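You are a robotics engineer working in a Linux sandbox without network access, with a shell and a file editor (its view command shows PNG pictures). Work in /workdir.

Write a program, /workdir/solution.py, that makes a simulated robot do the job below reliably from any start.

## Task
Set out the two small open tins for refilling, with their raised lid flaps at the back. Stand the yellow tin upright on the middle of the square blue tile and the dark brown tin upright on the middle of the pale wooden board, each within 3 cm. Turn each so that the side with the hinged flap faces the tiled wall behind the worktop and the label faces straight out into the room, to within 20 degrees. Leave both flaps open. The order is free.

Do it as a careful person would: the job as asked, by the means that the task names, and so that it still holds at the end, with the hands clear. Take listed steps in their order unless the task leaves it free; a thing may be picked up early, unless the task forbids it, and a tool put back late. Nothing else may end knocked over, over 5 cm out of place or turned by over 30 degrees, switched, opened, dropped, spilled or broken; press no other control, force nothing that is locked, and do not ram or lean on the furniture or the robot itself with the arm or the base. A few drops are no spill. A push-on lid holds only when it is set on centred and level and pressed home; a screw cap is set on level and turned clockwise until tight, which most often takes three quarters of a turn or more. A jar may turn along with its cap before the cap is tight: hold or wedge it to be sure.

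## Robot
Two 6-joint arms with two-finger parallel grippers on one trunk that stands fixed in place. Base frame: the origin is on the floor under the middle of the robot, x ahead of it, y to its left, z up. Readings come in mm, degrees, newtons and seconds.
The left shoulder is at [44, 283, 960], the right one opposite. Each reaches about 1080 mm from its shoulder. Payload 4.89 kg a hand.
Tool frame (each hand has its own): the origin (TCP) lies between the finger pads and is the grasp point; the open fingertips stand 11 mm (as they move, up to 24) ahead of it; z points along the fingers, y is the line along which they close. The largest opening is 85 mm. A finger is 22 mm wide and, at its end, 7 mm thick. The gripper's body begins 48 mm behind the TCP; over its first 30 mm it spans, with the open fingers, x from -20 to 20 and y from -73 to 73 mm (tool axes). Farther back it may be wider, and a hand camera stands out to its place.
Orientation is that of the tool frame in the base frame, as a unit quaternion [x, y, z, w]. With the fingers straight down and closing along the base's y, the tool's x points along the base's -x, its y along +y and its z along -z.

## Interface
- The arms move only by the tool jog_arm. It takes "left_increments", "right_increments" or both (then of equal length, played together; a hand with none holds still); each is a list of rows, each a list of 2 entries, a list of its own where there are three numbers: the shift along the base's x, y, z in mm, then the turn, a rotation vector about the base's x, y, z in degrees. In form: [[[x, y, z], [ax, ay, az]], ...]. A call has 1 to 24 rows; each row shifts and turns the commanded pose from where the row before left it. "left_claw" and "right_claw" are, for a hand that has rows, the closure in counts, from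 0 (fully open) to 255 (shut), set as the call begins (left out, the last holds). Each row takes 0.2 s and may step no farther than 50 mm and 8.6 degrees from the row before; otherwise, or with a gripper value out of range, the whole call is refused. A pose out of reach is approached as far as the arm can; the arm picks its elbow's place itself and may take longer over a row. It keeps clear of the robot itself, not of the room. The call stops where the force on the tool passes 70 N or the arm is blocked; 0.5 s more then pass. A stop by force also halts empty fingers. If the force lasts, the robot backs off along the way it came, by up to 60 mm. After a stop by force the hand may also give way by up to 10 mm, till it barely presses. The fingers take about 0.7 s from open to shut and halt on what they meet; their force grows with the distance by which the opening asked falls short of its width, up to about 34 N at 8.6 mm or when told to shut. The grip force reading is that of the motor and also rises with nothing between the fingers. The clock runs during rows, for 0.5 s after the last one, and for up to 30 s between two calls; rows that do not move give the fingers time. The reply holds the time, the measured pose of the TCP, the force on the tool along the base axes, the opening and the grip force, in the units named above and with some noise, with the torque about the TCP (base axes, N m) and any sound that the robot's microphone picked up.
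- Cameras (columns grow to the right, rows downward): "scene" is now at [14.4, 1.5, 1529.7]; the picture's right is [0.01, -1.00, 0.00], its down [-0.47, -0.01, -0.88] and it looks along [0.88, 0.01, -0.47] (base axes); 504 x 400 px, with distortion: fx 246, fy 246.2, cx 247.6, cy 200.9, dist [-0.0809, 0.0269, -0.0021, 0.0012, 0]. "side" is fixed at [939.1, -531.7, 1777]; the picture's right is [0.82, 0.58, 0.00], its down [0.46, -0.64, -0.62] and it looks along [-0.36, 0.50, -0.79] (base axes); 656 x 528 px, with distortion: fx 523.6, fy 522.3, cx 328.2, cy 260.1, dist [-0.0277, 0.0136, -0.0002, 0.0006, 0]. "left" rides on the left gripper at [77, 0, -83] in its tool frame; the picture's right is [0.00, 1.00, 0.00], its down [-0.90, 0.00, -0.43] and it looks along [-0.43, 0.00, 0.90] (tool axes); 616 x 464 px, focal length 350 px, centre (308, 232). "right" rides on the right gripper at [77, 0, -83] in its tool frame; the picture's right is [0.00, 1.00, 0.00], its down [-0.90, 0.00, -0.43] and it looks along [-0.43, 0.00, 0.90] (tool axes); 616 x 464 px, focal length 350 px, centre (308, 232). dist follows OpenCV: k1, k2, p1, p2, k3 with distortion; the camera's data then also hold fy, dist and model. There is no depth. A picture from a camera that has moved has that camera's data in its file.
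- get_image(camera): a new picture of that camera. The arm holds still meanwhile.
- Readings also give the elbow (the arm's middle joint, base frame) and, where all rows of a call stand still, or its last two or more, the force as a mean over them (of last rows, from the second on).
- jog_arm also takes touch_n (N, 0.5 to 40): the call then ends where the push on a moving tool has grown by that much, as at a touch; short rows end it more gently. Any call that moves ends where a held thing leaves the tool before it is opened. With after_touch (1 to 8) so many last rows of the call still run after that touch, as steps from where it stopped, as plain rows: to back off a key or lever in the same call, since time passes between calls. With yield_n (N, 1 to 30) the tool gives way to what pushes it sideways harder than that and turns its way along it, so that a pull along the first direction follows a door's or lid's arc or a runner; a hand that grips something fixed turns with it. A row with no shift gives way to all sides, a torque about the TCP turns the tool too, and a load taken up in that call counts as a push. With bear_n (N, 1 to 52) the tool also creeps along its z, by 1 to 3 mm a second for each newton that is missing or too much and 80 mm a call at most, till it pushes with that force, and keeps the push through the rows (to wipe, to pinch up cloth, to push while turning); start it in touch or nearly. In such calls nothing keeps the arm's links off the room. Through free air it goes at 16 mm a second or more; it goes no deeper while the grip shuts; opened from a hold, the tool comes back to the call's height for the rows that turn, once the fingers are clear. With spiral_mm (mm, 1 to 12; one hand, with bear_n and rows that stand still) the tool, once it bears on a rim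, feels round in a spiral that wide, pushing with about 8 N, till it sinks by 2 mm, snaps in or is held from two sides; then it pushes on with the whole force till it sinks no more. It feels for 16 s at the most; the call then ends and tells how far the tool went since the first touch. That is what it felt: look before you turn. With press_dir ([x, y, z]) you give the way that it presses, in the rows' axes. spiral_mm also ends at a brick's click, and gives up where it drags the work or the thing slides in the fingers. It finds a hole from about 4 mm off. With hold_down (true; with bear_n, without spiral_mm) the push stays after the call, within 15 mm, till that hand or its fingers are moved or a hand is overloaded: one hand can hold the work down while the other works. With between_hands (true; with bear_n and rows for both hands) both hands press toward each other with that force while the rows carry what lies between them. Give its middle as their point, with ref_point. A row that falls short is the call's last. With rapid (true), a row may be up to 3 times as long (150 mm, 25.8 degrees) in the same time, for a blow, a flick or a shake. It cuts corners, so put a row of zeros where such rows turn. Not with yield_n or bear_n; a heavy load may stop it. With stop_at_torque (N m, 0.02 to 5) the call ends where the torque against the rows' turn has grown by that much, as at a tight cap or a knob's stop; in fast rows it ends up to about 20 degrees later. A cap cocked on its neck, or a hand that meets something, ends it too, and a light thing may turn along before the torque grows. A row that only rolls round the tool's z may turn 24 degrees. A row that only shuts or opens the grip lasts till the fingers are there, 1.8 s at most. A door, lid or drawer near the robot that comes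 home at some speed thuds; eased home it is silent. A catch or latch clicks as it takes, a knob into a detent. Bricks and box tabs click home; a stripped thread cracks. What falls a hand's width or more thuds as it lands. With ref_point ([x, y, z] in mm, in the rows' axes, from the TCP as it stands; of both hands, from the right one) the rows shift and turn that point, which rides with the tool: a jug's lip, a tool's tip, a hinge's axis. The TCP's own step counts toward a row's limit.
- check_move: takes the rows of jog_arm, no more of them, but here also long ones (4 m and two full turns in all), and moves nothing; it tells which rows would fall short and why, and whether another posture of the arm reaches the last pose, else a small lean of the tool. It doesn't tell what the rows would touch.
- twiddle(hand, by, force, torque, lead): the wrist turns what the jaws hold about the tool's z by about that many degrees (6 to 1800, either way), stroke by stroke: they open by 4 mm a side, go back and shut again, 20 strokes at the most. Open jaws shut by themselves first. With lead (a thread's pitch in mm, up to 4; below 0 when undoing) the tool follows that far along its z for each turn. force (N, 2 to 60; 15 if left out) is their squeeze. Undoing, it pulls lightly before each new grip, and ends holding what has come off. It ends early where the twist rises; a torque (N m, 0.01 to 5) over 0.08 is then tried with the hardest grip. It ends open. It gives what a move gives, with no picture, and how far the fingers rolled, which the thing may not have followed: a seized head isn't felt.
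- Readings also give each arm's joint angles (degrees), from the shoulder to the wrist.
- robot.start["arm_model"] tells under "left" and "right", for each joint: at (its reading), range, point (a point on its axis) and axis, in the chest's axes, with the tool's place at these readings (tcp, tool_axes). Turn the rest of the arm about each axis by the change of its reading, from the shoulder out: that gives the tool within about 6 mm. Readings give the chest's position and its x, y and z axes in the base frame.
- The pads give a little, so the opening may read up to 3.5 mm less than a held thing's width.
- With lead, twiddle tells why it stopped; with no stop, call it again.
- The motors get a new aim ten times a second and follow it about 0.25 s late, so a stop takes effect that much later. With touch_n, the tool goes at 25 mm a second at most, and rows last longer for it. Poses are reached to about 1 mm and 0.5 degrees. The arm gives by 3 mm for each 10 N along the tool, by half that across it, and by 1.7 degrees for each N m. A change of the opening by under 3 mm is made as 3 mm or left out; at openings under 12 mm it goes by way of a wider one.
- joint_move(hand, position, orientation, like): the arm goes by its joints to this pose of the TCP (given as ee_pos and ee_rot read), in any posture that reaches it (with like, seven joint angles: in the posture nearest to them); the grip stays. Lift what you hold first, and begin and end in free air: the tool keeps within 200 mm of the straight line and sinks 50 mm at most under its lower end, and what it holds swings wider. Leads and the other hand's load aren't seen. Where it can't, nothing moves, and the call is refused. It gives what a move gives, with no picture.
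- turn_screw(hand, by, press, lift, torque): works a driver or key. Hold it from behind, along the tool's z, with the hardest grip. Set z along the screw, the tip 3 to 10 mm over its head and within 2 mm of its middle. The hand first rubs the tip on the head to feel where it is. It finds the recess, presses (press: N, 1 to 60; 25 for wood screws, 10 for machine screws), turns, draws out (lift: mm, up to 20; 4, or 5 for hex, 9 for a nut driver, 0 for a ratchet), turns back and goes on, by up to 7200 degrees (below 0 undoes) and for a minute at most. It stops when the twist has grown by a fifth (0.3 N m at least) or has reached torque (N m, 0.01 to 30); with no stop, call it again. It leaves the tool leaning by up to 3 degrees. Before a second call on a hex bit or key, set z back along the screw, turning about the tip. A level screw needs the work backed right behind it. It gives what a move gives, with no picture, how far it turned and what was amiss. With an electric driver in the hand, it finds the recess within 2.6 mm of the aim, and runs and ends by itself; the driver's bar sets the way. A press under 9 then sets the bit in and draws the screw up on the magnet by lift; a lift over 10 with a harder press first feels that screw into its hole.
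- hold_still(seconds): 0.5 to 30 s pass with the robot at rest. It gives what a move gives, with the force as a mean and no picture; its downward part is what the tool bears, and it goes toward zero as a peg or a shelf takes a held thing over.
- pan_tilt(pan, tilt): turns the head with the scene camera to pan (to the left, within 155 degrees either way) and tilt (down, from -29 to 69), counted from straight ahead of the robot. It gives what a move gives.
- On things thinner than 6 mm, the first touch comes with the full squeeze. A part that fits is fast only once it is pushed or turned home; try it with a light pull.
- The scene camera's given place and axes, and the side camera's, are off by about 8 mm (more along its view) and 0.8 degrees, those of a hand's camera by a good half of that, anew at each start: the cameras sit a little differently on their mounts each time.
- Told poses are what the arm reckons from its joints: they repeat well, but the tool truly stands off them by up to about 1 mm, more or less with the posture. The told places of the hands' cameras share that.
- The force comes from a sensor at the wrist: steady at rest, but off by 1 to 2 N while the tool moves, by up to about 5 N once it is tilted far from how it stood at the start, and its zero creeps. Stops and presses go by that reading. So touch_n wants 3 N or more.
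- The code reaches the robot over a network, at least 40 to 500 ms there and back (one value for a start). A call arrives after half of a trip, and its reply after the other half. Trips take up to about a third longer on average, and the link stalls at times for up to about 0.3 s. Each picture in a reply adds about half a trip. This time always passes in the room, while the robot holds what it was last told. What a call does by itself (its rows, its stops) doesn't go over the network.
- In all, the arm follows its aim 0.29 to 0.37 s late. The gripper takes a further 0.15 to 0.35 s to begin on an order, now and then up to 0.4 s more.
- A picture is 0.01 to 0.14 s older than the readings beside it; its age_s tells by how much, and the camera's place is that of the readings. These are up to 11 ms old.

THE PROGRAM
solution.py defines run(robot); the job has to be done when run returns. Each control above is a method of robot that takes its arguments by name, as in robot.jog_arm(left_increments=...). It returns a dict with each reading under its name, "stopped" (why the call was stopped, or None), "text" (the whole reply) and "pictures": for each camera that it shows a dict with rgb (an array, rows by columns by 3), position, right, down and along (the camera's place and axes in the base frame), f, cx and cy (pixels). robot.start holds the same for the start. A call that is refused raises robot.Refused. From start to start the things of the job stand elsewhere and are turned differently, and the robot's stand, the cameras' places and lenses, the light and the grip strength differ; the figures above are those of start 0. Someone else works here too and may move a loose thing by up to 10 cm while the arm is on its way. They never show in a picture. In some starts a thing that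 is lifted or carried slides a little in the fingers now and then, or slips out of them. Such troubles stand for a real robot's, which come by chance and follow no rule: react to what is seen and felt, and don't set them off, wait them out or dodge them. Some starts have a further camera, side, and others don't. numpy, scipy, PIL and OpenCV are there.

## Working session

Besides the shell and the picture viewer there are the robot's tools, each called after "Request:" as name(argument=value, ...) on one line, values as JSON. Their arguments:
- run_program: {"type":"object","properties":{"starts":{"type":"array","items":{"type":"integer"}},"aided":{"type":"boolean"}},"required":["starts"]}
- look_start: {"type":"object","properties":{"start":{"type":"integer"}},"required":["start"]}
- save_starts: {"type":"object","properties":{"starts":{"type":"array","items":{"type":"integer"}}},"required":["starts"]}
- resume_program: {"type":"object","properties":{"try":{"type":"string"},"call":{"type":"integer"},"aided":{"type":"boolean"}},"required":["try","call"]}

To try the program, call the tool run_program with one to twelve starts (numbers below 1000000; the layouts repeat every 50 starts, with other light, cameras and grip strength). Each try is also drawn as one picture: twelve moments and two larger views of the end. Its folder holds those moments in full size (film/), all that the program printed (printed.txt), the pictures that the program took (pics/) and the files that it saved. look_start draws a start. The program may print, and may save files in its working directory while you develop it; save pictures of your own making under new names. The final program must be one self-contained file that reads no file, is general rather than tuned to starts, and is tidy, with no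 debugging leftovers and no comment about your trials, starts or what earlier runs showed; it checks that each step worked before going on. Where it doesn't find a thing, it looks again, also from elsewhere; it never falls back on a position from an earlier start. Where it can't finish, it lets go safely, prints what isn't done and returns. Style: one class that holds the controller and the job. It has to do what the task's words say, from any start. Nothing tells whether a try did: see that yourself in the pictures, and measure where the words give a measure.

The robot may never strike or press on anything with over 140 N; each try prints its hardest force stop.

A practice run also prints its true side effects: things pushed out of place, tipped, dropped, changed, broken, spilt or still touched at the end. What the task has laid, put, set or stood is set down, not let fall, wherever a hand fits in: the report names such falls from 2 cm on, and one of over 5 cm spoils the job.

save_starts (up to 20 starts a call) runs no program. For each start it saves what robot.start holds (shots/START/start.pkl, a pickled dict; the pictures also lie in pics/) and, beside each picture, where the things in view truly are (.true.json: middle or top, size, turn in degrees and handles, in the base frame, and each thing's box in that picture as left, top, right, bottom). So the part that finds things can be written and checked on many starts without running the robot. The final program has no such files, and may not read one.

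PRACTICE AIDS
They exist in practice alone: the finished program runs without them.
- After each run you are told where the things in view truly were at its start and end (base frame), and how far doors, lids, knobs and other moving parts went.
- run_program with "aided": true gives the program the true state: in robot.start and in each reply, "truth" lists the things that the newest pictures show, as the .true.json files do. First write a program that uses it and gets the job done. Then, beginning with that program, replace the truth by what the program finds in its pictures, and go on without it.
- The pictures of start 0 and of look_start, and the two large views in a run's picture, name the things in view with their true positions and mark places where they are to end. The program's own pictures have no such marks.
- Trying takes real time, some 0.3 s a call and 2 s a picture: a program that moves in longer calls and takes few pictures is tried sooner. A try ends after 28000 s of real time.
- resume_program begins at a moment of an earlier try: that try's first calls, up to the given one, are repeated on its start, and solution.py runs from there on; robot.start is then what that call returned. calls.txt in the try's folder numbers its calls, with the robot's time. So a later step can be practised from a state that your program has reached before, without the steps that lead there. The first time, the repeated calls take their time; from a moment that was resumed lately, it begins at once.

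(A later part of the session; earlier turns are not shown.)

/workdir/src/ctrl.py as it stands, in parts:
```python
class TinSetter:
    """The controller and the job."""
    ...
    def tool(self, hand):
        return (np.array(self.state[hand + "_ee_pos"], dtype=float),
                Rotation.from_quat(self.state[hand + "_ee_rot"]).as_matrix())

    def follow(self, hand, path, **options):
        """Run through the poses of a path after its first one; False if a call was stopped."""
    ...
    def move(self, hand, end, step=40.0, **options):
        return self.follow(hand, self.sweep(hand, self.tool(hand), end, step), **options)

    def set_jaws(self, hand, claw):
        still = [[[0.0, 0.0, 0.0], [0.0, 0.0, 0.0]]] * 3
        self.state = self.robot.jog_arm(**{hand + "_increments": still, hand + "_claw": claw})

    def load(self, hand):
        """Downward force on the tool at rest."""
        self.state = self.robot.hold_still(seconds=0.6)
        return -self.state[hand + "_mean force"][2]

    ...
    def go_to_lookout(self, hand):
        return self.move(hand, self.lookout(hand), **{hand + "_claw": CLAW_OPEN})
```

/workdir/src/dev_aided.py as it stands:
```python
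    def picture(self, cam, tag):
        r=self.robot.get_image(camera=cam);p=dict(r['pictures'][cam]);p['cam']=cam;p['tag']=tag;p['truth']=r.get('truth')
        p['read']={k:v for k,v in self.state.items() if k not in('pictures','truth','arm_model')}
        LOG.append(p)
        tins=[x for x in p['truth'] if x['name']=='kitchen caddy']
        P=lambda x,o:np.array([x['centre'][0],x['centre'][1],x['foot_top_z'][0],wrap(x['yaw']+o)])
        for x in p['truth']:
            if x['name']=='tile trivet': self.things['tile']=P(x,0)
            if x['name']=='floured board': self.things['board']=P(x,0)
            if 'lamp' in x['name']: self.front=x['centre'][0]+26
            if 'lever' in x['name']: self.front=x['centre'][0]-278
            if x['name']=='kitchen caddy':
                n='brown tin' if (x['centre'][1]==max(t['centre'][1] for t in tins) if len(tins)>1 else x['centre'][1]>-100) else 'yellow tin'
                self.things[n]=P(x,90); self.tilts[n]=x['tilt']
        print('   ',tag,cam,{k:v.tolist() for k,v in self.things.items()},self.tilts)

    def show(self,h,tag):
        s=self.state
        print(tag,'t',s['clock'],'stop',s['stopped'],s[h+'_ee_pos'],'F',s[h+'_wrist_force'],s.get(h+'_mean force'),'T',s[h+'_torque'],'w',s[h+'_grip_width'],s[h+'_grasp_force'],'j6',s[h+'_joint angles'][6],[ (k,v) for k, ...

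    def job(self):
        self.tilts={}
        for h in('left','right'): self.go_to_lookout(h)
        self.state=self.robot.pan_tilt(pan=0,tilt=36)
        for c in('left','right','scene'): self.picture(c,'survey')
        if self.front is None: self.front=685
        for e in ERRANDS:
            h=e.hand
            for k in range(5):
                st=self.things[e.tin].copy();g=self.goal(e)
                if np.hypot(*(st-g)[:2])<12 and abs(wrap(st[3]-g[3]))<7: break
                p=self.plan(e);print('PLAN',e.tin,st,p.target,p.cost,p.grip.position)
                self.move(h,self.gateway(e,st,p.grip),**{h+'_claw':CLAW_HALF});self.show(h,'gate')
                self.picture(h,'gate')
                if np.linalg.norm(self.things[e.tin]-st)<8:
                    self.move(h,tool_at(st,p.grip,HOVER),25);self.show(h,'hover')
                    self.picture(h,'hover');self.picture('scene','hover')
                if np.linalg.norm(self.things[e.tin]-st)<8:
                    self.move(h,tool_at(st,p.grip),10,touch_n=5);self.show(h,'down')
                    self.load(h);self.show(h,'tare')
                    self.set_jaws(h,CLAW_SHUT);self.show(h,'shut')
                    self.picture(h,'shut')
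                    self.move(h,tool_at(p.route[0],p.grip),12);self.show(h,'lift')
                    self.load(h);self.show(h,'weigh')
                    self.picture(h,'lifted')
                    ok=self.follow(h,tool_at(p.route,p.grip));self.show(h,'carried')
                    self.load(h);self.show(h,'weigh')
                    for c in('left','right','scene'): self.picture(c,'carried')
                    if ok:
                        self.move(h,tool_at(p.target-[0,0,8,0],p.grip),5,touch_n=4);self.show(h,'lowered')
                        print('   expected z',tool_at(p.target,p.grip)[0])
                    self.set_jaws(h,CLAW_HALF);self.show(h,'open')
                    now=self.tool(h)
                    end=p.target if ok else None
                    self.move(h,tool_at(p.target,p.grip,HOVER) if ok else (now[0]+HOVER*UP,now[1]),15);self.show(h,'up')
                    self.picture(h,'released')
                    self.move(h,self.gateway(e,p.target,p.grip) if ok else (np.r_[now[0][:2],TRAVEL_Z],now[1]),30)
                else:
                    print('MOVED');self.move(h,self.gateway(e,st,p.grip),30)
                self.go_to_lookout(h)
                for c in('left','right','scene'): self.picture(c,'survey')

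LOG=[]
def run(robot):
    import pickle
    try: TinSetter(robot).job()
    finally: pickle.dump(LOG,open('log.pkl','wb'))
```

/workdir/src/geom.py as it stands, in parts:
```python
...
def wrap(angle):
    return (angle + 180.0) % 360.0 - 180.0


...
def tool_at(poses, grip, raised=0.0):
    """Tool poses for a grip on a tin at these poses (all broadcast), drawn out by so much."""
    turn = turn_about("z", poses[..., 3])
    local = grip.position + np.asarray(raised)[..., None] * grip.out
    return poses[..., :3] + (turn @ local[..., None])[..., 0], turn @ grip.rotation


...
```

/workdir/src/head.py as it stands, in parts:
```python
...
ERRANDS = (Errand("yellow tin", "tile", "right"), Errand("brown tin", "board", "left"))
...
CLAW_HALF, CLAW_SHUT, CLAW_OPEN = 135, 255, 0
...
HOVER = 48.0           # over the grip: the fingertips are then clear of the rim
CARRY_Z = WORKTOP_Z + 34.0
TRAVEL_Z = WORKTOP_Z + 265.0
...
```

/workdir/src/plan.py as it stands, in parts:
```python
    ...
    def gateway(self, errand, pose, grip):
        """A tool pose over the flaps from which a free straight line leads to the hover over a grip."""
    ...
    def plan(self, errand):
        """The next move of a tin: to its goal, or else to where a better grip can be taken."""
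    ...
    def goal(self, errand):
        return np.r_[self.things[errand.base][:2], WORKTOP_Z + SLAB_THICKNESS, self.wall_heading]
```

```bash
cd /workdir; grep -vE "^ +(survey|carried) (left|right)" runs/005_start22/printed.txt | cut -c1-260 | sed "s/the force on the tool changed.*got/TOUCH/"
```

```text
    survey scene {'brown tin': [778.0, 397.0, 900.0, -22.0], 'board': [806.0, 44.0, 900.0, -58.0], 'yellow tin': [969.0, -372.0, 900.0, -169.0], 'tile': [800.0, -259.0, 900.0, 100.0]} {'brown tin': 0, 'yellow tin': 0}
PLAN yellow tin [ 969. -372.  900. -169.] [ 800. -259.  912. -110.] 67.15000000000009 [ 67.18788552  32.         186.34221445]
gate t 8.3 stop None [896.9, -417.9, 1165.1] F [-0.6, 0.0, -0.2] None T [0.02, -0.11, 0.0] w 40.0 0.0 j6 68.8 []
    gate right {'brown tin': [778.0, 397.0, 900.0, -22.0], 'board': [806.0, 44.0, 900.0, -58.0], 'yellow tin': [969.0, -372.0, 900.0, -169.0], 'tile': [800.0, -259.0, 900.0, 100.0]} {'brown tin': 0, 'yellow tin': 0}
hover t 9.6 stop None [897.3, -419.5, 1132.4] F [-0.2, -0.4, 0.4] None T [0.07, -0.03, 0.02] w 40.0 0.1 j6 68.7 []
    hover right {'brown tin': [778.0, 397.0, 900.0, -22.0], 'board': [806.0, 44.0, 900.0, -58.0], 'yellow tin': [969.0, -372.0, 900.0, -169.0], 'tile': [800.0, -259.0, 900.0, 100.0]} {'brown tin': 0, 'yellow tin': 0}
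    hover scene {'brown tin': [778.0, 397.0, 900.0, -22.0], 'board': [806.0, 44.0, 900.0, -58.0], 'yellow tin': [969.0, -372.0, 900.0, -169.0], 'tile': [800.0, -259.0, 900.0, 100.0]} {'brown tin': 0, 'yellow tin': 0}
down t 12.6 stop None [909.2, -415.9, 1086.7] F [-0.8, -0.2, 0.5] None T [0.03, -0.09, 0.02] w 40.0 0.2 j6 69.6 []
tare t 13.8 stop None [909.2, -416.0, 1086.6] F [-0.2, -0.5, 0.9] [-0.44, -0.28, 0.7] T [0.06, 0.0, 0.04] w 40.0 0.1 j6 69.6 []
shut t 15.8 stop None [909.1, -415.9, 1086.5] F [-0.8, 0.1, 0.6] [-0.68, -0.08, 0.71] T [-0.02, 0.03, 0.07] w 7.9 26.9 j6 69.6 []
    shut right {'brown tin': [778.0, 397.0, 900.0, -22.0], 'board': [806.0, 44.0, 900.0, -58.0], 'yellow tin': [969.0, -372.0, 900.0, -169.0], 'tile': [800.0, -259.0, 900.0, 100.0]} {'brown tin': 0, 'yellow tin': 0}
lift t 17.3 stop None [908.8, -416.3, 1119.5] F [-0.9, -0.7, -2.3] None T [0.04, 0.0, 0.02] w 7.9 27.1 j6 69.1 []
weigh t 18.5 stop None [908.7, -416.2, 1119.9] F [-0.6, 0.3, -2.5] [-0.65, 0.24, -2.37] T [-0.09, 0.03, -0.01] w 7.9 26.6 j6 69.1 []
    lifted right {'brown tin': [778.0, 397.0, 900.0, -22.0], 'board': [806.0, 44.0, 900.0, -58.0], 'yellow tin': [969.0, -372.0, 900.0, -169.0], 'tile': [800.0, -259.0, 900.0, 100.0]} {'brown tin': 0, 'yellow tin': 0}
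carried t 21.4 stop None [807.7, -333.2, 1120.3] F [-0.2, -0.3, -2.6] None T [-0.07, -0.06, 0.0] w 7.9 27.3 j6 11.9 []
weigh t 22.6 stop None [807.9, -333.3, 1120.4] F [-0.5, -0.3, -2.4] [-0.56, -0.36, -2.12] T [-0.1, -0.1, 0.0] w 7.9 27.1 j6 12.0 []
    carried scene {'brown tin': [778.0, 397.0, 900.0, -22.0], 'board': [806.0, 44.0, 900.0, -58.0], 'yellow tin': [817.0, -263.0, 922.0, -112.0], 'tile': [800.0, -259.0, 900.0, 100.0]} {'brown tin': 0, 'yellow tin': 6}
lowered t 24.7 stop stopped in row 5 (right hand): TOUCH [808.1, -333.1, 1110.2] F [-0.4, -0.9, -2.4] None T [-0.01, -0.07, 0.01] w 7.9
   expected z [ 807.09055363 -333.08060481 1098.34221445]
open t 26.6 stop None [807.3, -332.9, 1110.4] F [0.0, -0.7, 0.3] [-0.39, -0.71, -0.57] T [0.1, -0.01, 0.0] w 40.5 0.0 j6 12.0 []
up t 27.9 stop None [802.8, -345.4, 1144.2] F [-0.8, 0.2, -0.2] None T [-0.02, -0.13, -0.02] w 40.5 0.0 j6 11.0 []
    released right {'brown tin': [778.0, 397.0, 900.0, -22.0], 'board': [806.0, 44.0, 900.0, -58.0], 'yellow tin': [817.0, -263.0, 922.0, -112.0], 'tile': [800.0, -259.0, 900.0, 100.0]} {'brown tin': 0, 'yellow tin': 6}
    survey scene {'brown tin': [778.0, 397.0, 900.0, -22.0], 'board': [806.0, 44.0, 900.0, -58.0], 'yellow tin': [819.0, -266.0, 912.0, -113.0], 'tile': [800.0, -259.0, 900.0, 100.0]} {'brown tin': 0, 'yellow tin': 0}
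PLAN yellow tin [ 819. -266.  912. -113.] [ 800. -259.  912.    0.] 5.65 [-44.   0.  98.]
gate t 34.8 stop None [806.1, -232.3, 1166.3] F [-0.4, 0.4, 0.4] None T [-0.05, -0.1, -0.01] w 40.5 0.1 j6 27.0 []
    gate right {'brown tin': [778.0, 397.0, 900.0, -22.0], 'board': [806.0, 44.0, 900.0, -58.0], 'yellow tin': [819.0, -266.0, 912.0, -113.0], 'tile': [800.0, -259.0, 900.0, 100.0]} {'brown tin': 0, 'yellow tin': 0}
hover t 37.5 stop None [836.7, -225.1, 1057.0] F [-0.3, 0.0, 0.6] None T [0.01, -0.07, -0.02] w 40.5 0.0 j6 27.4 []
    hover right {'brown tin': [778.0, 397.0, 900.0, -22.0], 'board': [806.0, 44.0, 900.0, -58.0], 'yellow tin': [819.0, -266.0, 912.0, -113.0], 'tile': [800.0, -259.0, 900.0, 100.0]} {'brown tin': 0, 'yellow tin': 0}
    hover scene {'brown tin': [778.0, 397.0, 900.0, -22.0], 'board': [806.0, 44.0, 900.0, -58.0], 'yellow tin': [819.0, -266.0, 912.0, -113.0], 'tile': [800.0, -259.0, 900.0, 100.0]} {'brown tin': 0, 'yellow tin': 0}
down t 40.5 stop None [836.3, -225.7, 1010.3] F [-1.4, 0.7, 0.5] None T [-0.09, -0.21, 0.01] w 40.5 0.0 j6 27.3 []
tare t 41.7 stop None [836.4, -225.8, 1010.4] F [-1.0, 1.0, 0.6] [-1.08, 0.96, 0.55] T [-0.12, -0.14, 0.01] w 40.5 0.1 j6 27.3 []
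shut t 43.6 stop None [836.3, -225.7, 1010.3] F [-1.6, 1.5, 0.5] [-1.1, 0.98, 0.61] T [-0.14, -0.21, -0.01] w 2.9 23.1 j6 27.3 []
    shut right {'brown tin': [778.0, 397.0, 900.0, -22.0], 'board': [806.0, 44.0, 900.0, -58.0], 'yellow tin': [819.0, -265.0, 912.0, -113.0], 'tile': [800.0, -259.0, 900.0, 100.0]} {'brown tin': 0, 'yellow tin': 0}
lift t 45.0 stop None [836.1, -226.0, 1032.6] F [1.2, -0.1, 0.7] None T [0.07, 0.05, 0.0] w 3.3 22.7 j6 27.3 []
weigh t 46.2 stop None [836.2, -225.9, 1032.6] F [0.4, 0.1, -1.3] [-0.18, 0.2, -0.15] T [0.02, 0.0, 0.02] w 2.9 22.7 j6 27.4 []
    lifted right {'brown tin': [778.0, 397.0, 900.0, -22.0], 'board': [806.0, 44.0, 900.0, -58.0], 'yellow tin': [819.0, -265.0, 912.0, -113.0], 'tile': [800.0, -259.0, 900.0, 100.0]} {'brown tin': 0, 'yellow tin': 0}
carried t 51.0 stop None [756.1, -259.0, 1032.6] F [0.5, 0.4, 3.2] None T [0.2, -0.1, -0.04] w 2.9 22.7 j6 -88.0 []
weigh t 52.2 stop None [756.1, -259.0, 1032.6] F [0.8, 0.4, 2.7] [0.84, 0.49, 2.79] T [0.18, -0.05, -0.05] w 2.9 22.8 j6 -88.1 []
    carried scene {'brown tin': [778.0, 397.0, 900.0, -22.0], 'board': [806.0, 44.0, 900.0, -58.0], 'yellow tin': [800.0, -259.0, 912.0, 0.0], 'tile': [800.0, -259.0, 900.0, 100.0]} {'brown tin': 0, 'yellow tin': 0}
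lowered t 53.9 stop stopped in row 2 (right hand): TOUCH [756.2, -259.0, 1032.5] F [-0.1, 0.9, 0.9] None T [-0.09, -0.08, 0.0] w 2.9 22
   expected z [ 756. -259. 1010.]
open t 55.8 stop None [756.2, -259.0, 1032.6] F [-0.4, 0.7, 0.1] [-0.18, 0.54, 0.09] T [-0.09, -0.06, 0.0] w 40.0 0.0 j6 -88.1 []
up t 56.9 stop None [756.0, -259.0, 1057.4] F [-0.4, 0.0, -0.5] None T [-0.01, -0.06, 0.0] w 40.0 0.1 j6 -87.5 []
    released right {'brown tin': [778.0, 397.0, 900.0, -22.0], 'board': [806.0, 44.0, 900.0, -58.0], 'yellow tin': [800.0, -259.0, 912.0, 0.0], 'tile': [800.0, -259.0, 900.0, 100.0]} {'brown tin': 0, 'yellow tin': 0}
    survey scene {'brown tin': [778.0, 397.0, 900.0, -22.0], 'board': [806.0, 44.0, 900.0, -58.0], 'yellow tin': [800.0, -259.0, 912.0, 0.0], 'tile': [800.0, -259.0, 900.0, 100.0]} {'brown tin': 0, 'yellow tin': 0}
PLAN brown tin [778. 397. 900. -22.] [806.  44. 912.   0.] 1.1 [-44.   0.  98.]
gate t 67.5 stop None [737.0, 413.9, 1165.7] F [-0.3, 0.3, 0.1] None T [-0.05, -0.07, 0.01] w 40.5 0.1 j6 -123.1 []
    gate left {'brown tin': [778.0, 397.0, 900.0, -22.0], 'board': [806.0, 44.0, 900.0, -58.0], 'yellow tin': [800.0, -259.0, 912.0, 0.0], 'tile': [800.0, -259.0, 900.0, 100.0]} {'brown tin': 0, 'yellow tin': 0}
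hover t 69.4 stop None [737.9, 413.8, 1046.4] F [-0.3, 0.0, 0.1] None T [-0.01, -0.03, 0.01] w 40.5 0.0 j6 -122.9 []
    hover left {'brown tin': [778.0, 397.0, 900.0, -22.0], 'board': [806.0, 44.0, 900.0, -58.0], 'yellow tin': [800.0, -259.0, 912.0, 0.0], 'tile': [800.0, -259.0, 900.0, 100.0]} {'brown tin': 0, 'yellow tin': 0}
    hover scene {'brown tin': [778.0, 397.0, 900.0, -22.0], 'board': [806.0, 44.0, 900.0, -58.0], 'yellow tin': [800.0, -259.0, 912.0, 0.0], 'tile': [800.0, -259.0, 900.0, 100.0]} {'brown tin': 0, 'yellow tin': 0}
down t 72.4 stop None [737.3, 413.0, 997.7] F [0.0, 0.5, 0.6] None T [-0.07, -0.01, 0.0] w 40.5 0.1 j6 -122.9 []
tare t 73.6 stop None [737.2, 413.0, 997.8] F [0.0, 0.8, 0.6] [-0.22, 0.65, 0.51] T [-0.11, 0.0, 0.01] w 40.5 0.0 j6 -122.9 []
shut t 75.6 stop None [737.2, 413.0, 997.8] F [-0.1, 1.0, 0.9] [-0.51, 0.56, 0.61] T [-0.06, -0.06, 0.04] w 2.9 22.5 j6 -122.9 []
    shut left {'brown tin': [777.0, 397.0, 900.0, -22.0], 'board': [806.0, 44.0, 900.0, -58.0], 'yellow tin': [800.0, -259.0, 912.0, 0.0], 'tile': [800.0, -259.0, 900.0, 100.0]} {'brown tin': 0, 'yellow tin': 0}
lift t 77.1 stop None [736.7, 413.3, 1031.7] F [-0.5, 0.4, -2.1] None T [0.0, 0.05, 0.01] w 2.9 22.7 j6 -122.6 []
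weigh t 78.3 stop None [736.8, 413.3, 1032.1] F [-0.5, 0.4, -2.1] [-0.31, 0.32, -2.05] T [-0.02, 0.05, 0.01] w 2.9 22.6 j6 -122.6 []
    lifted left {'brown tin': [777.0, 398.0, 933.0, -22.0], 'board': [806.0, 44.0, 900.0, -58.0], 'yellow tin': [800.0, -259.0, 912.0, 0.0], 'tile': [800.0, -259.0, 900.0, 100.0]} {'brown tin': 1, 'yellow tin': 0}
carried t 80.9 stop stopped in row 7 (left hand): the held thing left the tool; the commanded pose is now the measured one [748.1, 247.3, 1034.0] F [-0.9, 0.6, 0.8] None T [-0.1, -0.14, 0.0] w 0.0 19.2 j6 -99.0 []
weigh t 82.1 stop None [748.0, 247.8, 1034.0] F [-1.0, 0.4, 0.1] [-1.02, 0.51, 0.57] T [-0.06, -0.14, 0.0] w 0.0 19.0 j6 -99.1 []
    carried scene {'brown tin': [783.0, 272.0, 900.0, 10.0], 'board': [806.0, 44.0, 900.0, -58.0], 'yellow tin': [800.0, -259.0, 912.0, 0.0], 'tile': [800.0, -259.0, 900.0, 100.0]} {'brown tin': 0, 'yellow tin': 0}
open t 84.6 stop None [748.0, 247.8, 1034.0] F [-1.3, 0.4, 0.4] [-1.07, 0.38, 0.41] T [-0.05, -0.17, 0.01] w 40.0 0.1 j6 -99.1 []
up t 86.1 stop None [747.3, 247.9, 1081.9] F [-1.0, 0.4, -0.3] None T [-0.08, -0.14, -0.02] w 40.0 0.0 j6 -99.1 []
    released left {'brown tin': [783.0, 272.0, 900.0, 10.0], 'board': [806.0, 44.0, 900.0, -58.0], 'yellow tin': [800.0, -259.0, 912.0, 0.0], 'tile': [800.0, -259.0, 900.0, 100.0]} {'brown tin': 0, 'yellow tin': 0}
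    survey scene {'brown tin': [783.0, 272.0, 900.0, 10.0], 'board': [806.0, 44.0, 900.0, -58.0], 'yellow tin': [800.0, -259.0, 912.0, 0.0], 'tile': [800.0, -259.0, 900.0, 100.0]} {'brown tin': 0, 'yellow tin': 0}
PLAN brown tin [783. 272. 900.  10.] [806.  44. 912.   0.] 0.5 [-44.   0.  98.]
gate t 96.0 stop None [739.9, 264.8, 1164.8] F [-0.8, 0.1, 0.3] None T [-0.04, -0.11, 0.01] w 39.6 0.0 j6 -78.4 []
    gate left {'brown tin': [783.0, 272.0, 900.0, 10.0], 'board': [806.0, 44.0, 900.0, -58.0], 'yellow tin': [800.0, -259.0, 912.0, 0.0], 'tile': [800.0, -259.0, 900.0, 100.0]} {'brown tin': 0, 'yellow tin': 0}
hover t 97.9 stop None [739.8, 264.6, 1045.7] F [-0.3, 0.0, 0.4] None T [0.01, -0.06, 0.0] w 39.6 0.1 j6 -78.2 []
    hover left {'brown tin': [783.0, 272.0, 900.0, 10.0], 'board': [806.0, 44.0, 900.0, -58.0], 'yellow tin': [800.0, -259.0, 912.0, 0.0], 'tile': [800.0, -259.0, 900.0, 100.0]} {'brown tin': 0, 'yellow tin': 0}
    hover scene {'brown tin': [783.0, 272.0, 900.0, 10.0], 'board': [806.0, 44.0, 900.0, -58.0], 'yellow tin': [800.0, -259.0, 912.0, 0.0], 'tile': [800.0, -259.0, 900.0, 100.0]} {'brown tin': 0, 'yellow tin': 0}
down t 100.9 stop None [740.0, 264.5, 998.0] F [-0.3, 0.0, 0.5] None T [0.0, -0.04, 0.01] w 39.6 0.2 j6 -78.3 []
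tare t 102.1 stop None [740.0, 264.6, 998.3] F [-0.6, 0.0, 0.5] [-0.47, 0.04, 0.4] T [-0.01, -0.07, 0.0] w 39.6 0.1 j6 -78.3 []
shut t 104.1 stop None [739.9, 264.6, 998.3] F [-0.5, 0.1, 0.5] [-0.48, 0.08, 0.44] T [0.04, -0.03, 0.07] w 3.3 22.3 j6 -78.2 []
    shut left {'brown tin': [783.0, 271.0, 900.0, 10.0], 'board': [806.0, 44.0, 900.0, -58.0], 'yellow tin': [800.0, -259.0, 912.0, 0.0], 'tile': [800.0, -259.0, 900.0, 100.0]} {'brown tin': 0, 'yellow tin': 0}
lift t 105.6 stop None [739.2, 263.8, 1032.5] F [-2.7, -0.4, 5.4] None T [0.01, 0.0, 0.01] w 3.3 2.5 j6 -78.3 []
weigh t 106.8 stop None [738.9, 263.9, 1033.9] F [-1.9, -0.6, 5.1] [-1.76, -0.59, 5.09] T [0.02, -0.02, 0.02] w 0.0 16.6 j6 -78.2 []
    lifted left {'brown tin': [782.0, 270.0, 900.0, 10.0], 'board': [806.0, 44.0, 900.0, -58.0], 'yellow tin': [800.0, -259.0, 912.0, 0.0], 'tile': [800.0, -259.0, 900.0, 100.0]} {'brown tin': 0, 'yellow tin': 0}
carried t 108.6 stop stopped in row 5 (left hand): the held thing left the tool; the commanded pose is now the measured one [748.2, 192.9, 1034.6] F [-0.2, -0.5, 0.7] None T [0.04, -0.05, -0.01] w 0.0 21.5 j6 -75.4 []
weigh t 109.8 stop None [748.3, 194.0, 1034.0] F [-0.1, 0.3, 0.2] [-0.34, 0.03, 0.32] T [-0.07, -0.02, -0.02] w 0.0 21.5 j6 -75.4 []
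    carried scene {'brown tin': [776.0, 227.0, 900.0, 35.0], 'board': [811.0, 31.0, 900.0, -60.0], 'yellow tin': [800.0, -259.0, 912.0, 0.0], 'tile': [800.0, -259.0, 900.0, 100.0]} {'brown tin': 0, 'yellow tin': 0}
open t 112.3 stop None [748.3, 193.9, 1034.1] F [-0.4, 0.0, 0.1] [-0.41, 0.01, 0.21] T [-0.02, -0.05, -0.01] w 40.0 0.0 j6 -75.4 []
up t 113.8 stop None [747.8, 194.1, 1082.1] F [-0.7, 0.3, 0.4] None T [-0.06, -0.09, 0.0] w 40.0 0.0 j6 -75.4 []
    released left {'brown tin': [776.0, 227.0, 900.0, 35.0], 'board': [811.0, 31.0, 900.0, -60.0], 'yellow tin': [800.0, -259.0, 912.0, 0.0], 'tile': [800.0, -259.0, 900.0, 100.0]} {'brown tin': 0, 'yellow tin': 0}
    survey scene {'brown tin': [776.0, 227.0, 900.0, 35.0], 'board': [811.0, 31.0, 900.0, -60.0], 'yellow tin': [800.0, -259.0, 912.0, 0.0], 'tile': [800.0, -259.0, 900.0, 100.0]} {'brown tin': 0, 'yellow tin': 0}
PLAN brown tin [776. 227. 900.  35.] [811.  31. 912.   0.] 1.75 [-44.   0.  98.]
gate t 121.7 stop None [739.5, 201.5, 1165.4] F [-1.0, 0.2, -0.2] None T [-0.03, -0.13, 0.0] w 40.0 0.0 j6 -47.9 []
    gate left {'brown tin': [776.0, 227.0, 900.0, 35.0], 'board': [811.0, 31.0, 900.0, -60.0], 'yellow tin': [800.0, -259.0, 912.0, 0.0], 'tile': [800.0, -259.0, 900.0, 100.0]} {'brown tin': 0, 'yellow tin': 0}
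hover t 123.7 stop None [740.5, 202.8, 1045.5] F [-0.1, 0.6, 0.9] None T [-0.1, -0.01, 0.01] w 40.0 0.1 j6 -48.0 []
    hover left {'brown tin': [776.0, 227.0, 900.0, 35.0], 'board': [811.0, 31.0, 900.0, -60.0], 'yellow tin': [800.0, -259.0, 912.0, 0.0], 'tile': [800.0, -259.0, 900.0, 100.0]} {'brown tin': 0, 'yellow tin': 0}
    hover scene {'brown tin': [776.0, 227.0, 900.0, 35.0], 'board': [811.0, 31.0, 900.0, -60.0], 'yellow tin': [800.0, -259.0, 912.0, 0.0], 'tile': [800.0, -259.0, 900.0, 100.0]} {'brown tin': 0, 'yellow tin': 0}
down t 126.6 stop None [739.3, 201.9, 998.0] F [-0.4, 0.5, 0.5] None T [-0.08, -0.04, 0.02] w 40.0 0.0 j6 -47.9 []
tare t 127.8 stop None [739.4, 201.9, 998.2] F [-0.2, 0.1, 0.8] [-0.22, 0.2, 0.66] T [-0.01, -0.02, 0.02] w 40.0 0.0 j6 -47.9 []
shut t 130.0 stop None [739.7, 201.8, 998.5] F [-1.5, 0.0, 1.2] [-1.0, 0.16, 1.12] T [-0.04, -0.2, 0.02] w 2.9 23.0 j6 -48.4 []
    shut left {'brown tin': [775.0, 226.0, 900.0, 35.0], 'board': [811.0, 31.0, 900.0, -60.0], 'yellow tin': [800.0, -259.0, 912.0, 0.0], 'tile': [800.0, -259.0, 900.0, 100.0]} {'brown tin': 0, 'yellow tin': 0}
lift t 131.5 stop None [740.3, 201.9, 1031.8] F [0.1, 0.0, -1.5] None T [-0.09, 0.11, 0.01] w 2.9 23.1 j6 -48.0 []
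weigh t 132.7 stop None [740.3, 201.8, 1032.0] F [-0.1, 0.0, -2.1] [-0.02, 0.06, -2.08] T [-0.07, 0.09, 0.01] w 2.9 22.5 j6 -47.9 []
    lifted left {'brown tin': [776.0, 227.0, 933.0, 35.0], 'board': [811.0, 31.0, 900.0, -60.0], 'yellow tin': [800.0, -259.0, 912.0, 0.0], 'tile': [800.0, -259.0, 900.0, 100.0]} {'brown tin': 0, 'yellow tin': 0}
carried t 135.6 stop None [766.6, 30.9, 1031.5] F [-0.4, 0.4, -1.6] None T [-0.06, 0.05, -0.01] w 2.9 22.7 j6 -70.5 []
weigh t 136.8 stop None [766.6, 30.9, 1031.8] F [-0.8, 0.4, -2.0] [-0.72, 0.39, -1.85] T [-0.06, 0.0, 0.0] w 2.9 22.6 j6 -70.5 []
    carried scene {'brown tin': [810.0, 31.0, 932.0, 0.0], 'board': [811.0, 31.0, 900.0, -60.0], 'yellow tin': [800.0, -259.0, 912.0, 0.0], 'tile': [800.0, -259.0, 900.0, 100.0]} {'brown tin': 1, 'yellow tin': 0}
lowered t 139.2 stop stopped in row 6 (left hand): TOUCH [767.1, 31.0, 1010.8] F [-0.6, -0.3, -0.5] None T [0.04, -0.07, -0.01] w 2.9 2
   expected z [ 767.   31. 1010.]
open t 141.2 stop None [767.1, 31.1, 1010.9] F [-0.5, -0.4, 0.8] [-0.67, -0.35, 0.55] T [0.05, -0.08, 0.0] w 40.0 0.1 j6 -70.6 []
up t 142.7 stop None [767.2, 31.2, 1057.5] F [-0.2, 0.3, 0.1] None T [-0.06, -0.02, 0.0] w 40.0 0.1 j6 -71.1 []
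    released left {'brown tin': [810.0, 31.0, 912.0, 0.0], 'board': [811.0, 31.0, 900.0, -60.0], 'yellow tin': [800.0, -259.0, 912.0, 0.0], 'tile': [800.0, -259.0, 900.0, 100.0]} {'brown tin': 0, 'yellow tin': 0}
    survey scene {'brown tin': [810.0, 31.0, 912.0, 0.0], 'board': [811.0, 31.0, 900.0, -60.0], 'yellow tin': [800.0, -259.0, 912.0, 0.0], 'tile': [800.0, -259.0, 900.0, 100.0]} {'brown tin': 0, 'yellow tin': 0}
```

View /workdir/runs/005_start22/film.png

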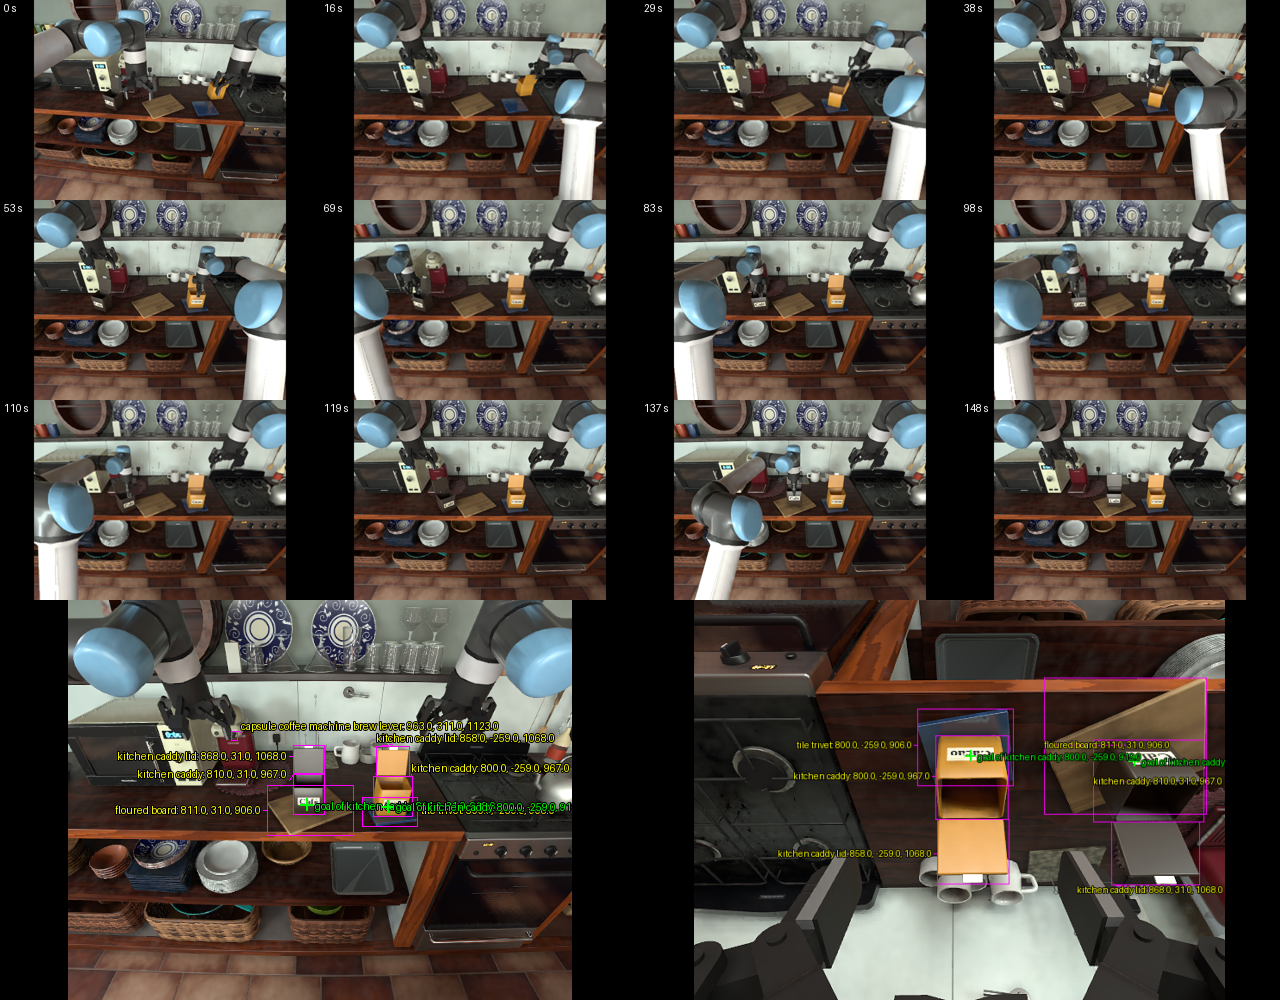

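```bash
cd /workdir; sed -i 's/CARRY_Z = WORKTOP_Z + 34.0/CARRY_Z = WORKTOP_Z + 44.0/' src/head.py; python3 - <<'E'
s=open('src/dev_aided.py').read()
a=s.index('    def job(self)');b=s.index('LOG=[]')
s=s[:a]+'''    def job(self):
        self.tilts={}
        for h in('left','right'): self.go_to_lookout(h)
        self.state=self.robot.pan_tilt(pan=0,tilt=36)
        for c in('left','right','scene'): self.picture(c,'survey')
        if self.front is None: self.front=685
        for k in range(14):
            todo=[e for e in ERRANDS if not(np.hypot(*(self.things[e.tin]-self.goal(e))[:2])<12 and abs(wrap(self.things[e.tin][3]))<7)]
            if not todo: break
            e=todo[0];h=e.hand
            st=self.things[e.tin].copy();g=self.goal(e)
            p=self.plan(e);print('PLAN',e.tin,st,p.target,p.cost,p.grip.position)
            gate=self.gateway(e,st,p.grip)
            self.move(h,gate,**{h+'_claw':CLAW_HALF});self.show(h,'gate')
            self.picture(h,'gate');self.picture('scene','gate')
            if np.linalg.norm(self.things[e.tin]-st)<8:
                self.move(h,tool_at(st,p.grip,HOVER),25);self.show(h,'hover')
                self.picture(h,'hover')
            if np.linalg.norm(self.things[e.tin]-st)<8:
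                self.move(h,tool_at(st,p.grip),10,touch_n=5);self.show(h,'down')
                tare=self.load(h)
                self.set_jaws(h,CLAW_SHUT);self.show(h,'shut')
                self.picture(h,'shut')
                ok=self.move(h,tool_at(p.route[0],p.grip),12);self.show(h,'lift')
                w=self.load(h)-tare
                self.picture(h,'lifted')
                print('EVENT lifted',ok,round(w,1),self.state[h+'_grip_width'],(self.things[e.tin]-p.route[0]).round(),self.tilts[e.tin])
                end=st
                if ok and w>1.5 and self.state[h+'_grip_width']>1.2:
                    ok=self.follow(h,tool_at(p.route,p.grip));self.show(h,'carried')
                    w=self.load(h)-tare
                    for c in('left','right','scene'): self.picture(c,'carried')
                    print('EVENT carried',ok,round(w,1),self.state[h+'_grip_width'],(self.things[e.tin]-p.route[-1]).round(),self.tilts[e.tin],'goal moved',(self.goal(e)-g).round())
                    end=None
                    if ok:
                        self.move(h,tool_at(p.target-[0,0,8,0],p.grip),5,touch_n=4);self.show(h,'lowered')
                        end=p.target
                self.set_jaws(h,CLAW_HALF);self.show(h,'open')
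                now=self.tool(h)
                if end is not None:
                    self.move(h,tool_at(end,p.grip,HOVER+4),15);self.show(h,'up')
                    self.picture(h,'released')
                    self.move(h,self.gateway(e,end,p.grip),30)
                else:
                    self.move(h,(np.r_[now[0][:2]-[30,0],TRAVEL_Z],now[1]),30)
            else:
                print('EVENT moved',e.tin,self.things[e.tin]-st,LOG[-1]['tag']);self.move(h,gate,30)
            self.go_to_lookout(h)
            for c in('left','right','scene'): self.picture(c,'survey')
            print('EVENT after',e.tin,(self.things[e.tin]-self.goal(e)).round(),self.tilts[e.tin])

'''+s[b:]
s=s.replace("        print('   ',tag,cam,","        pass;print('   ',tag,cam,")
s=s.replace("def run(robot):\n    import pickle\n    try: TinSetter(robot).job()\n    finally: pickle.dump(LOG,open('log.pkl','wb'))","""OUT=open('dev.txt','w')
import builtins
def print(*a): builtins.print(*a,file=OUT,flush=True)
def run(robot):
    import pickle
    try: TinSetter(robot).job()
    finally: pickle.dump(LOG,open('log.pkl','wb'))""")
open('src/dev_aided.py','w').write(s)
E
cat src/head.py src/geom.py src/ctrl.py src/arm.py src/plan.py src/dev_aided.py > solution.py; python3 -c "import solution"
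```

```text
(no output)
```

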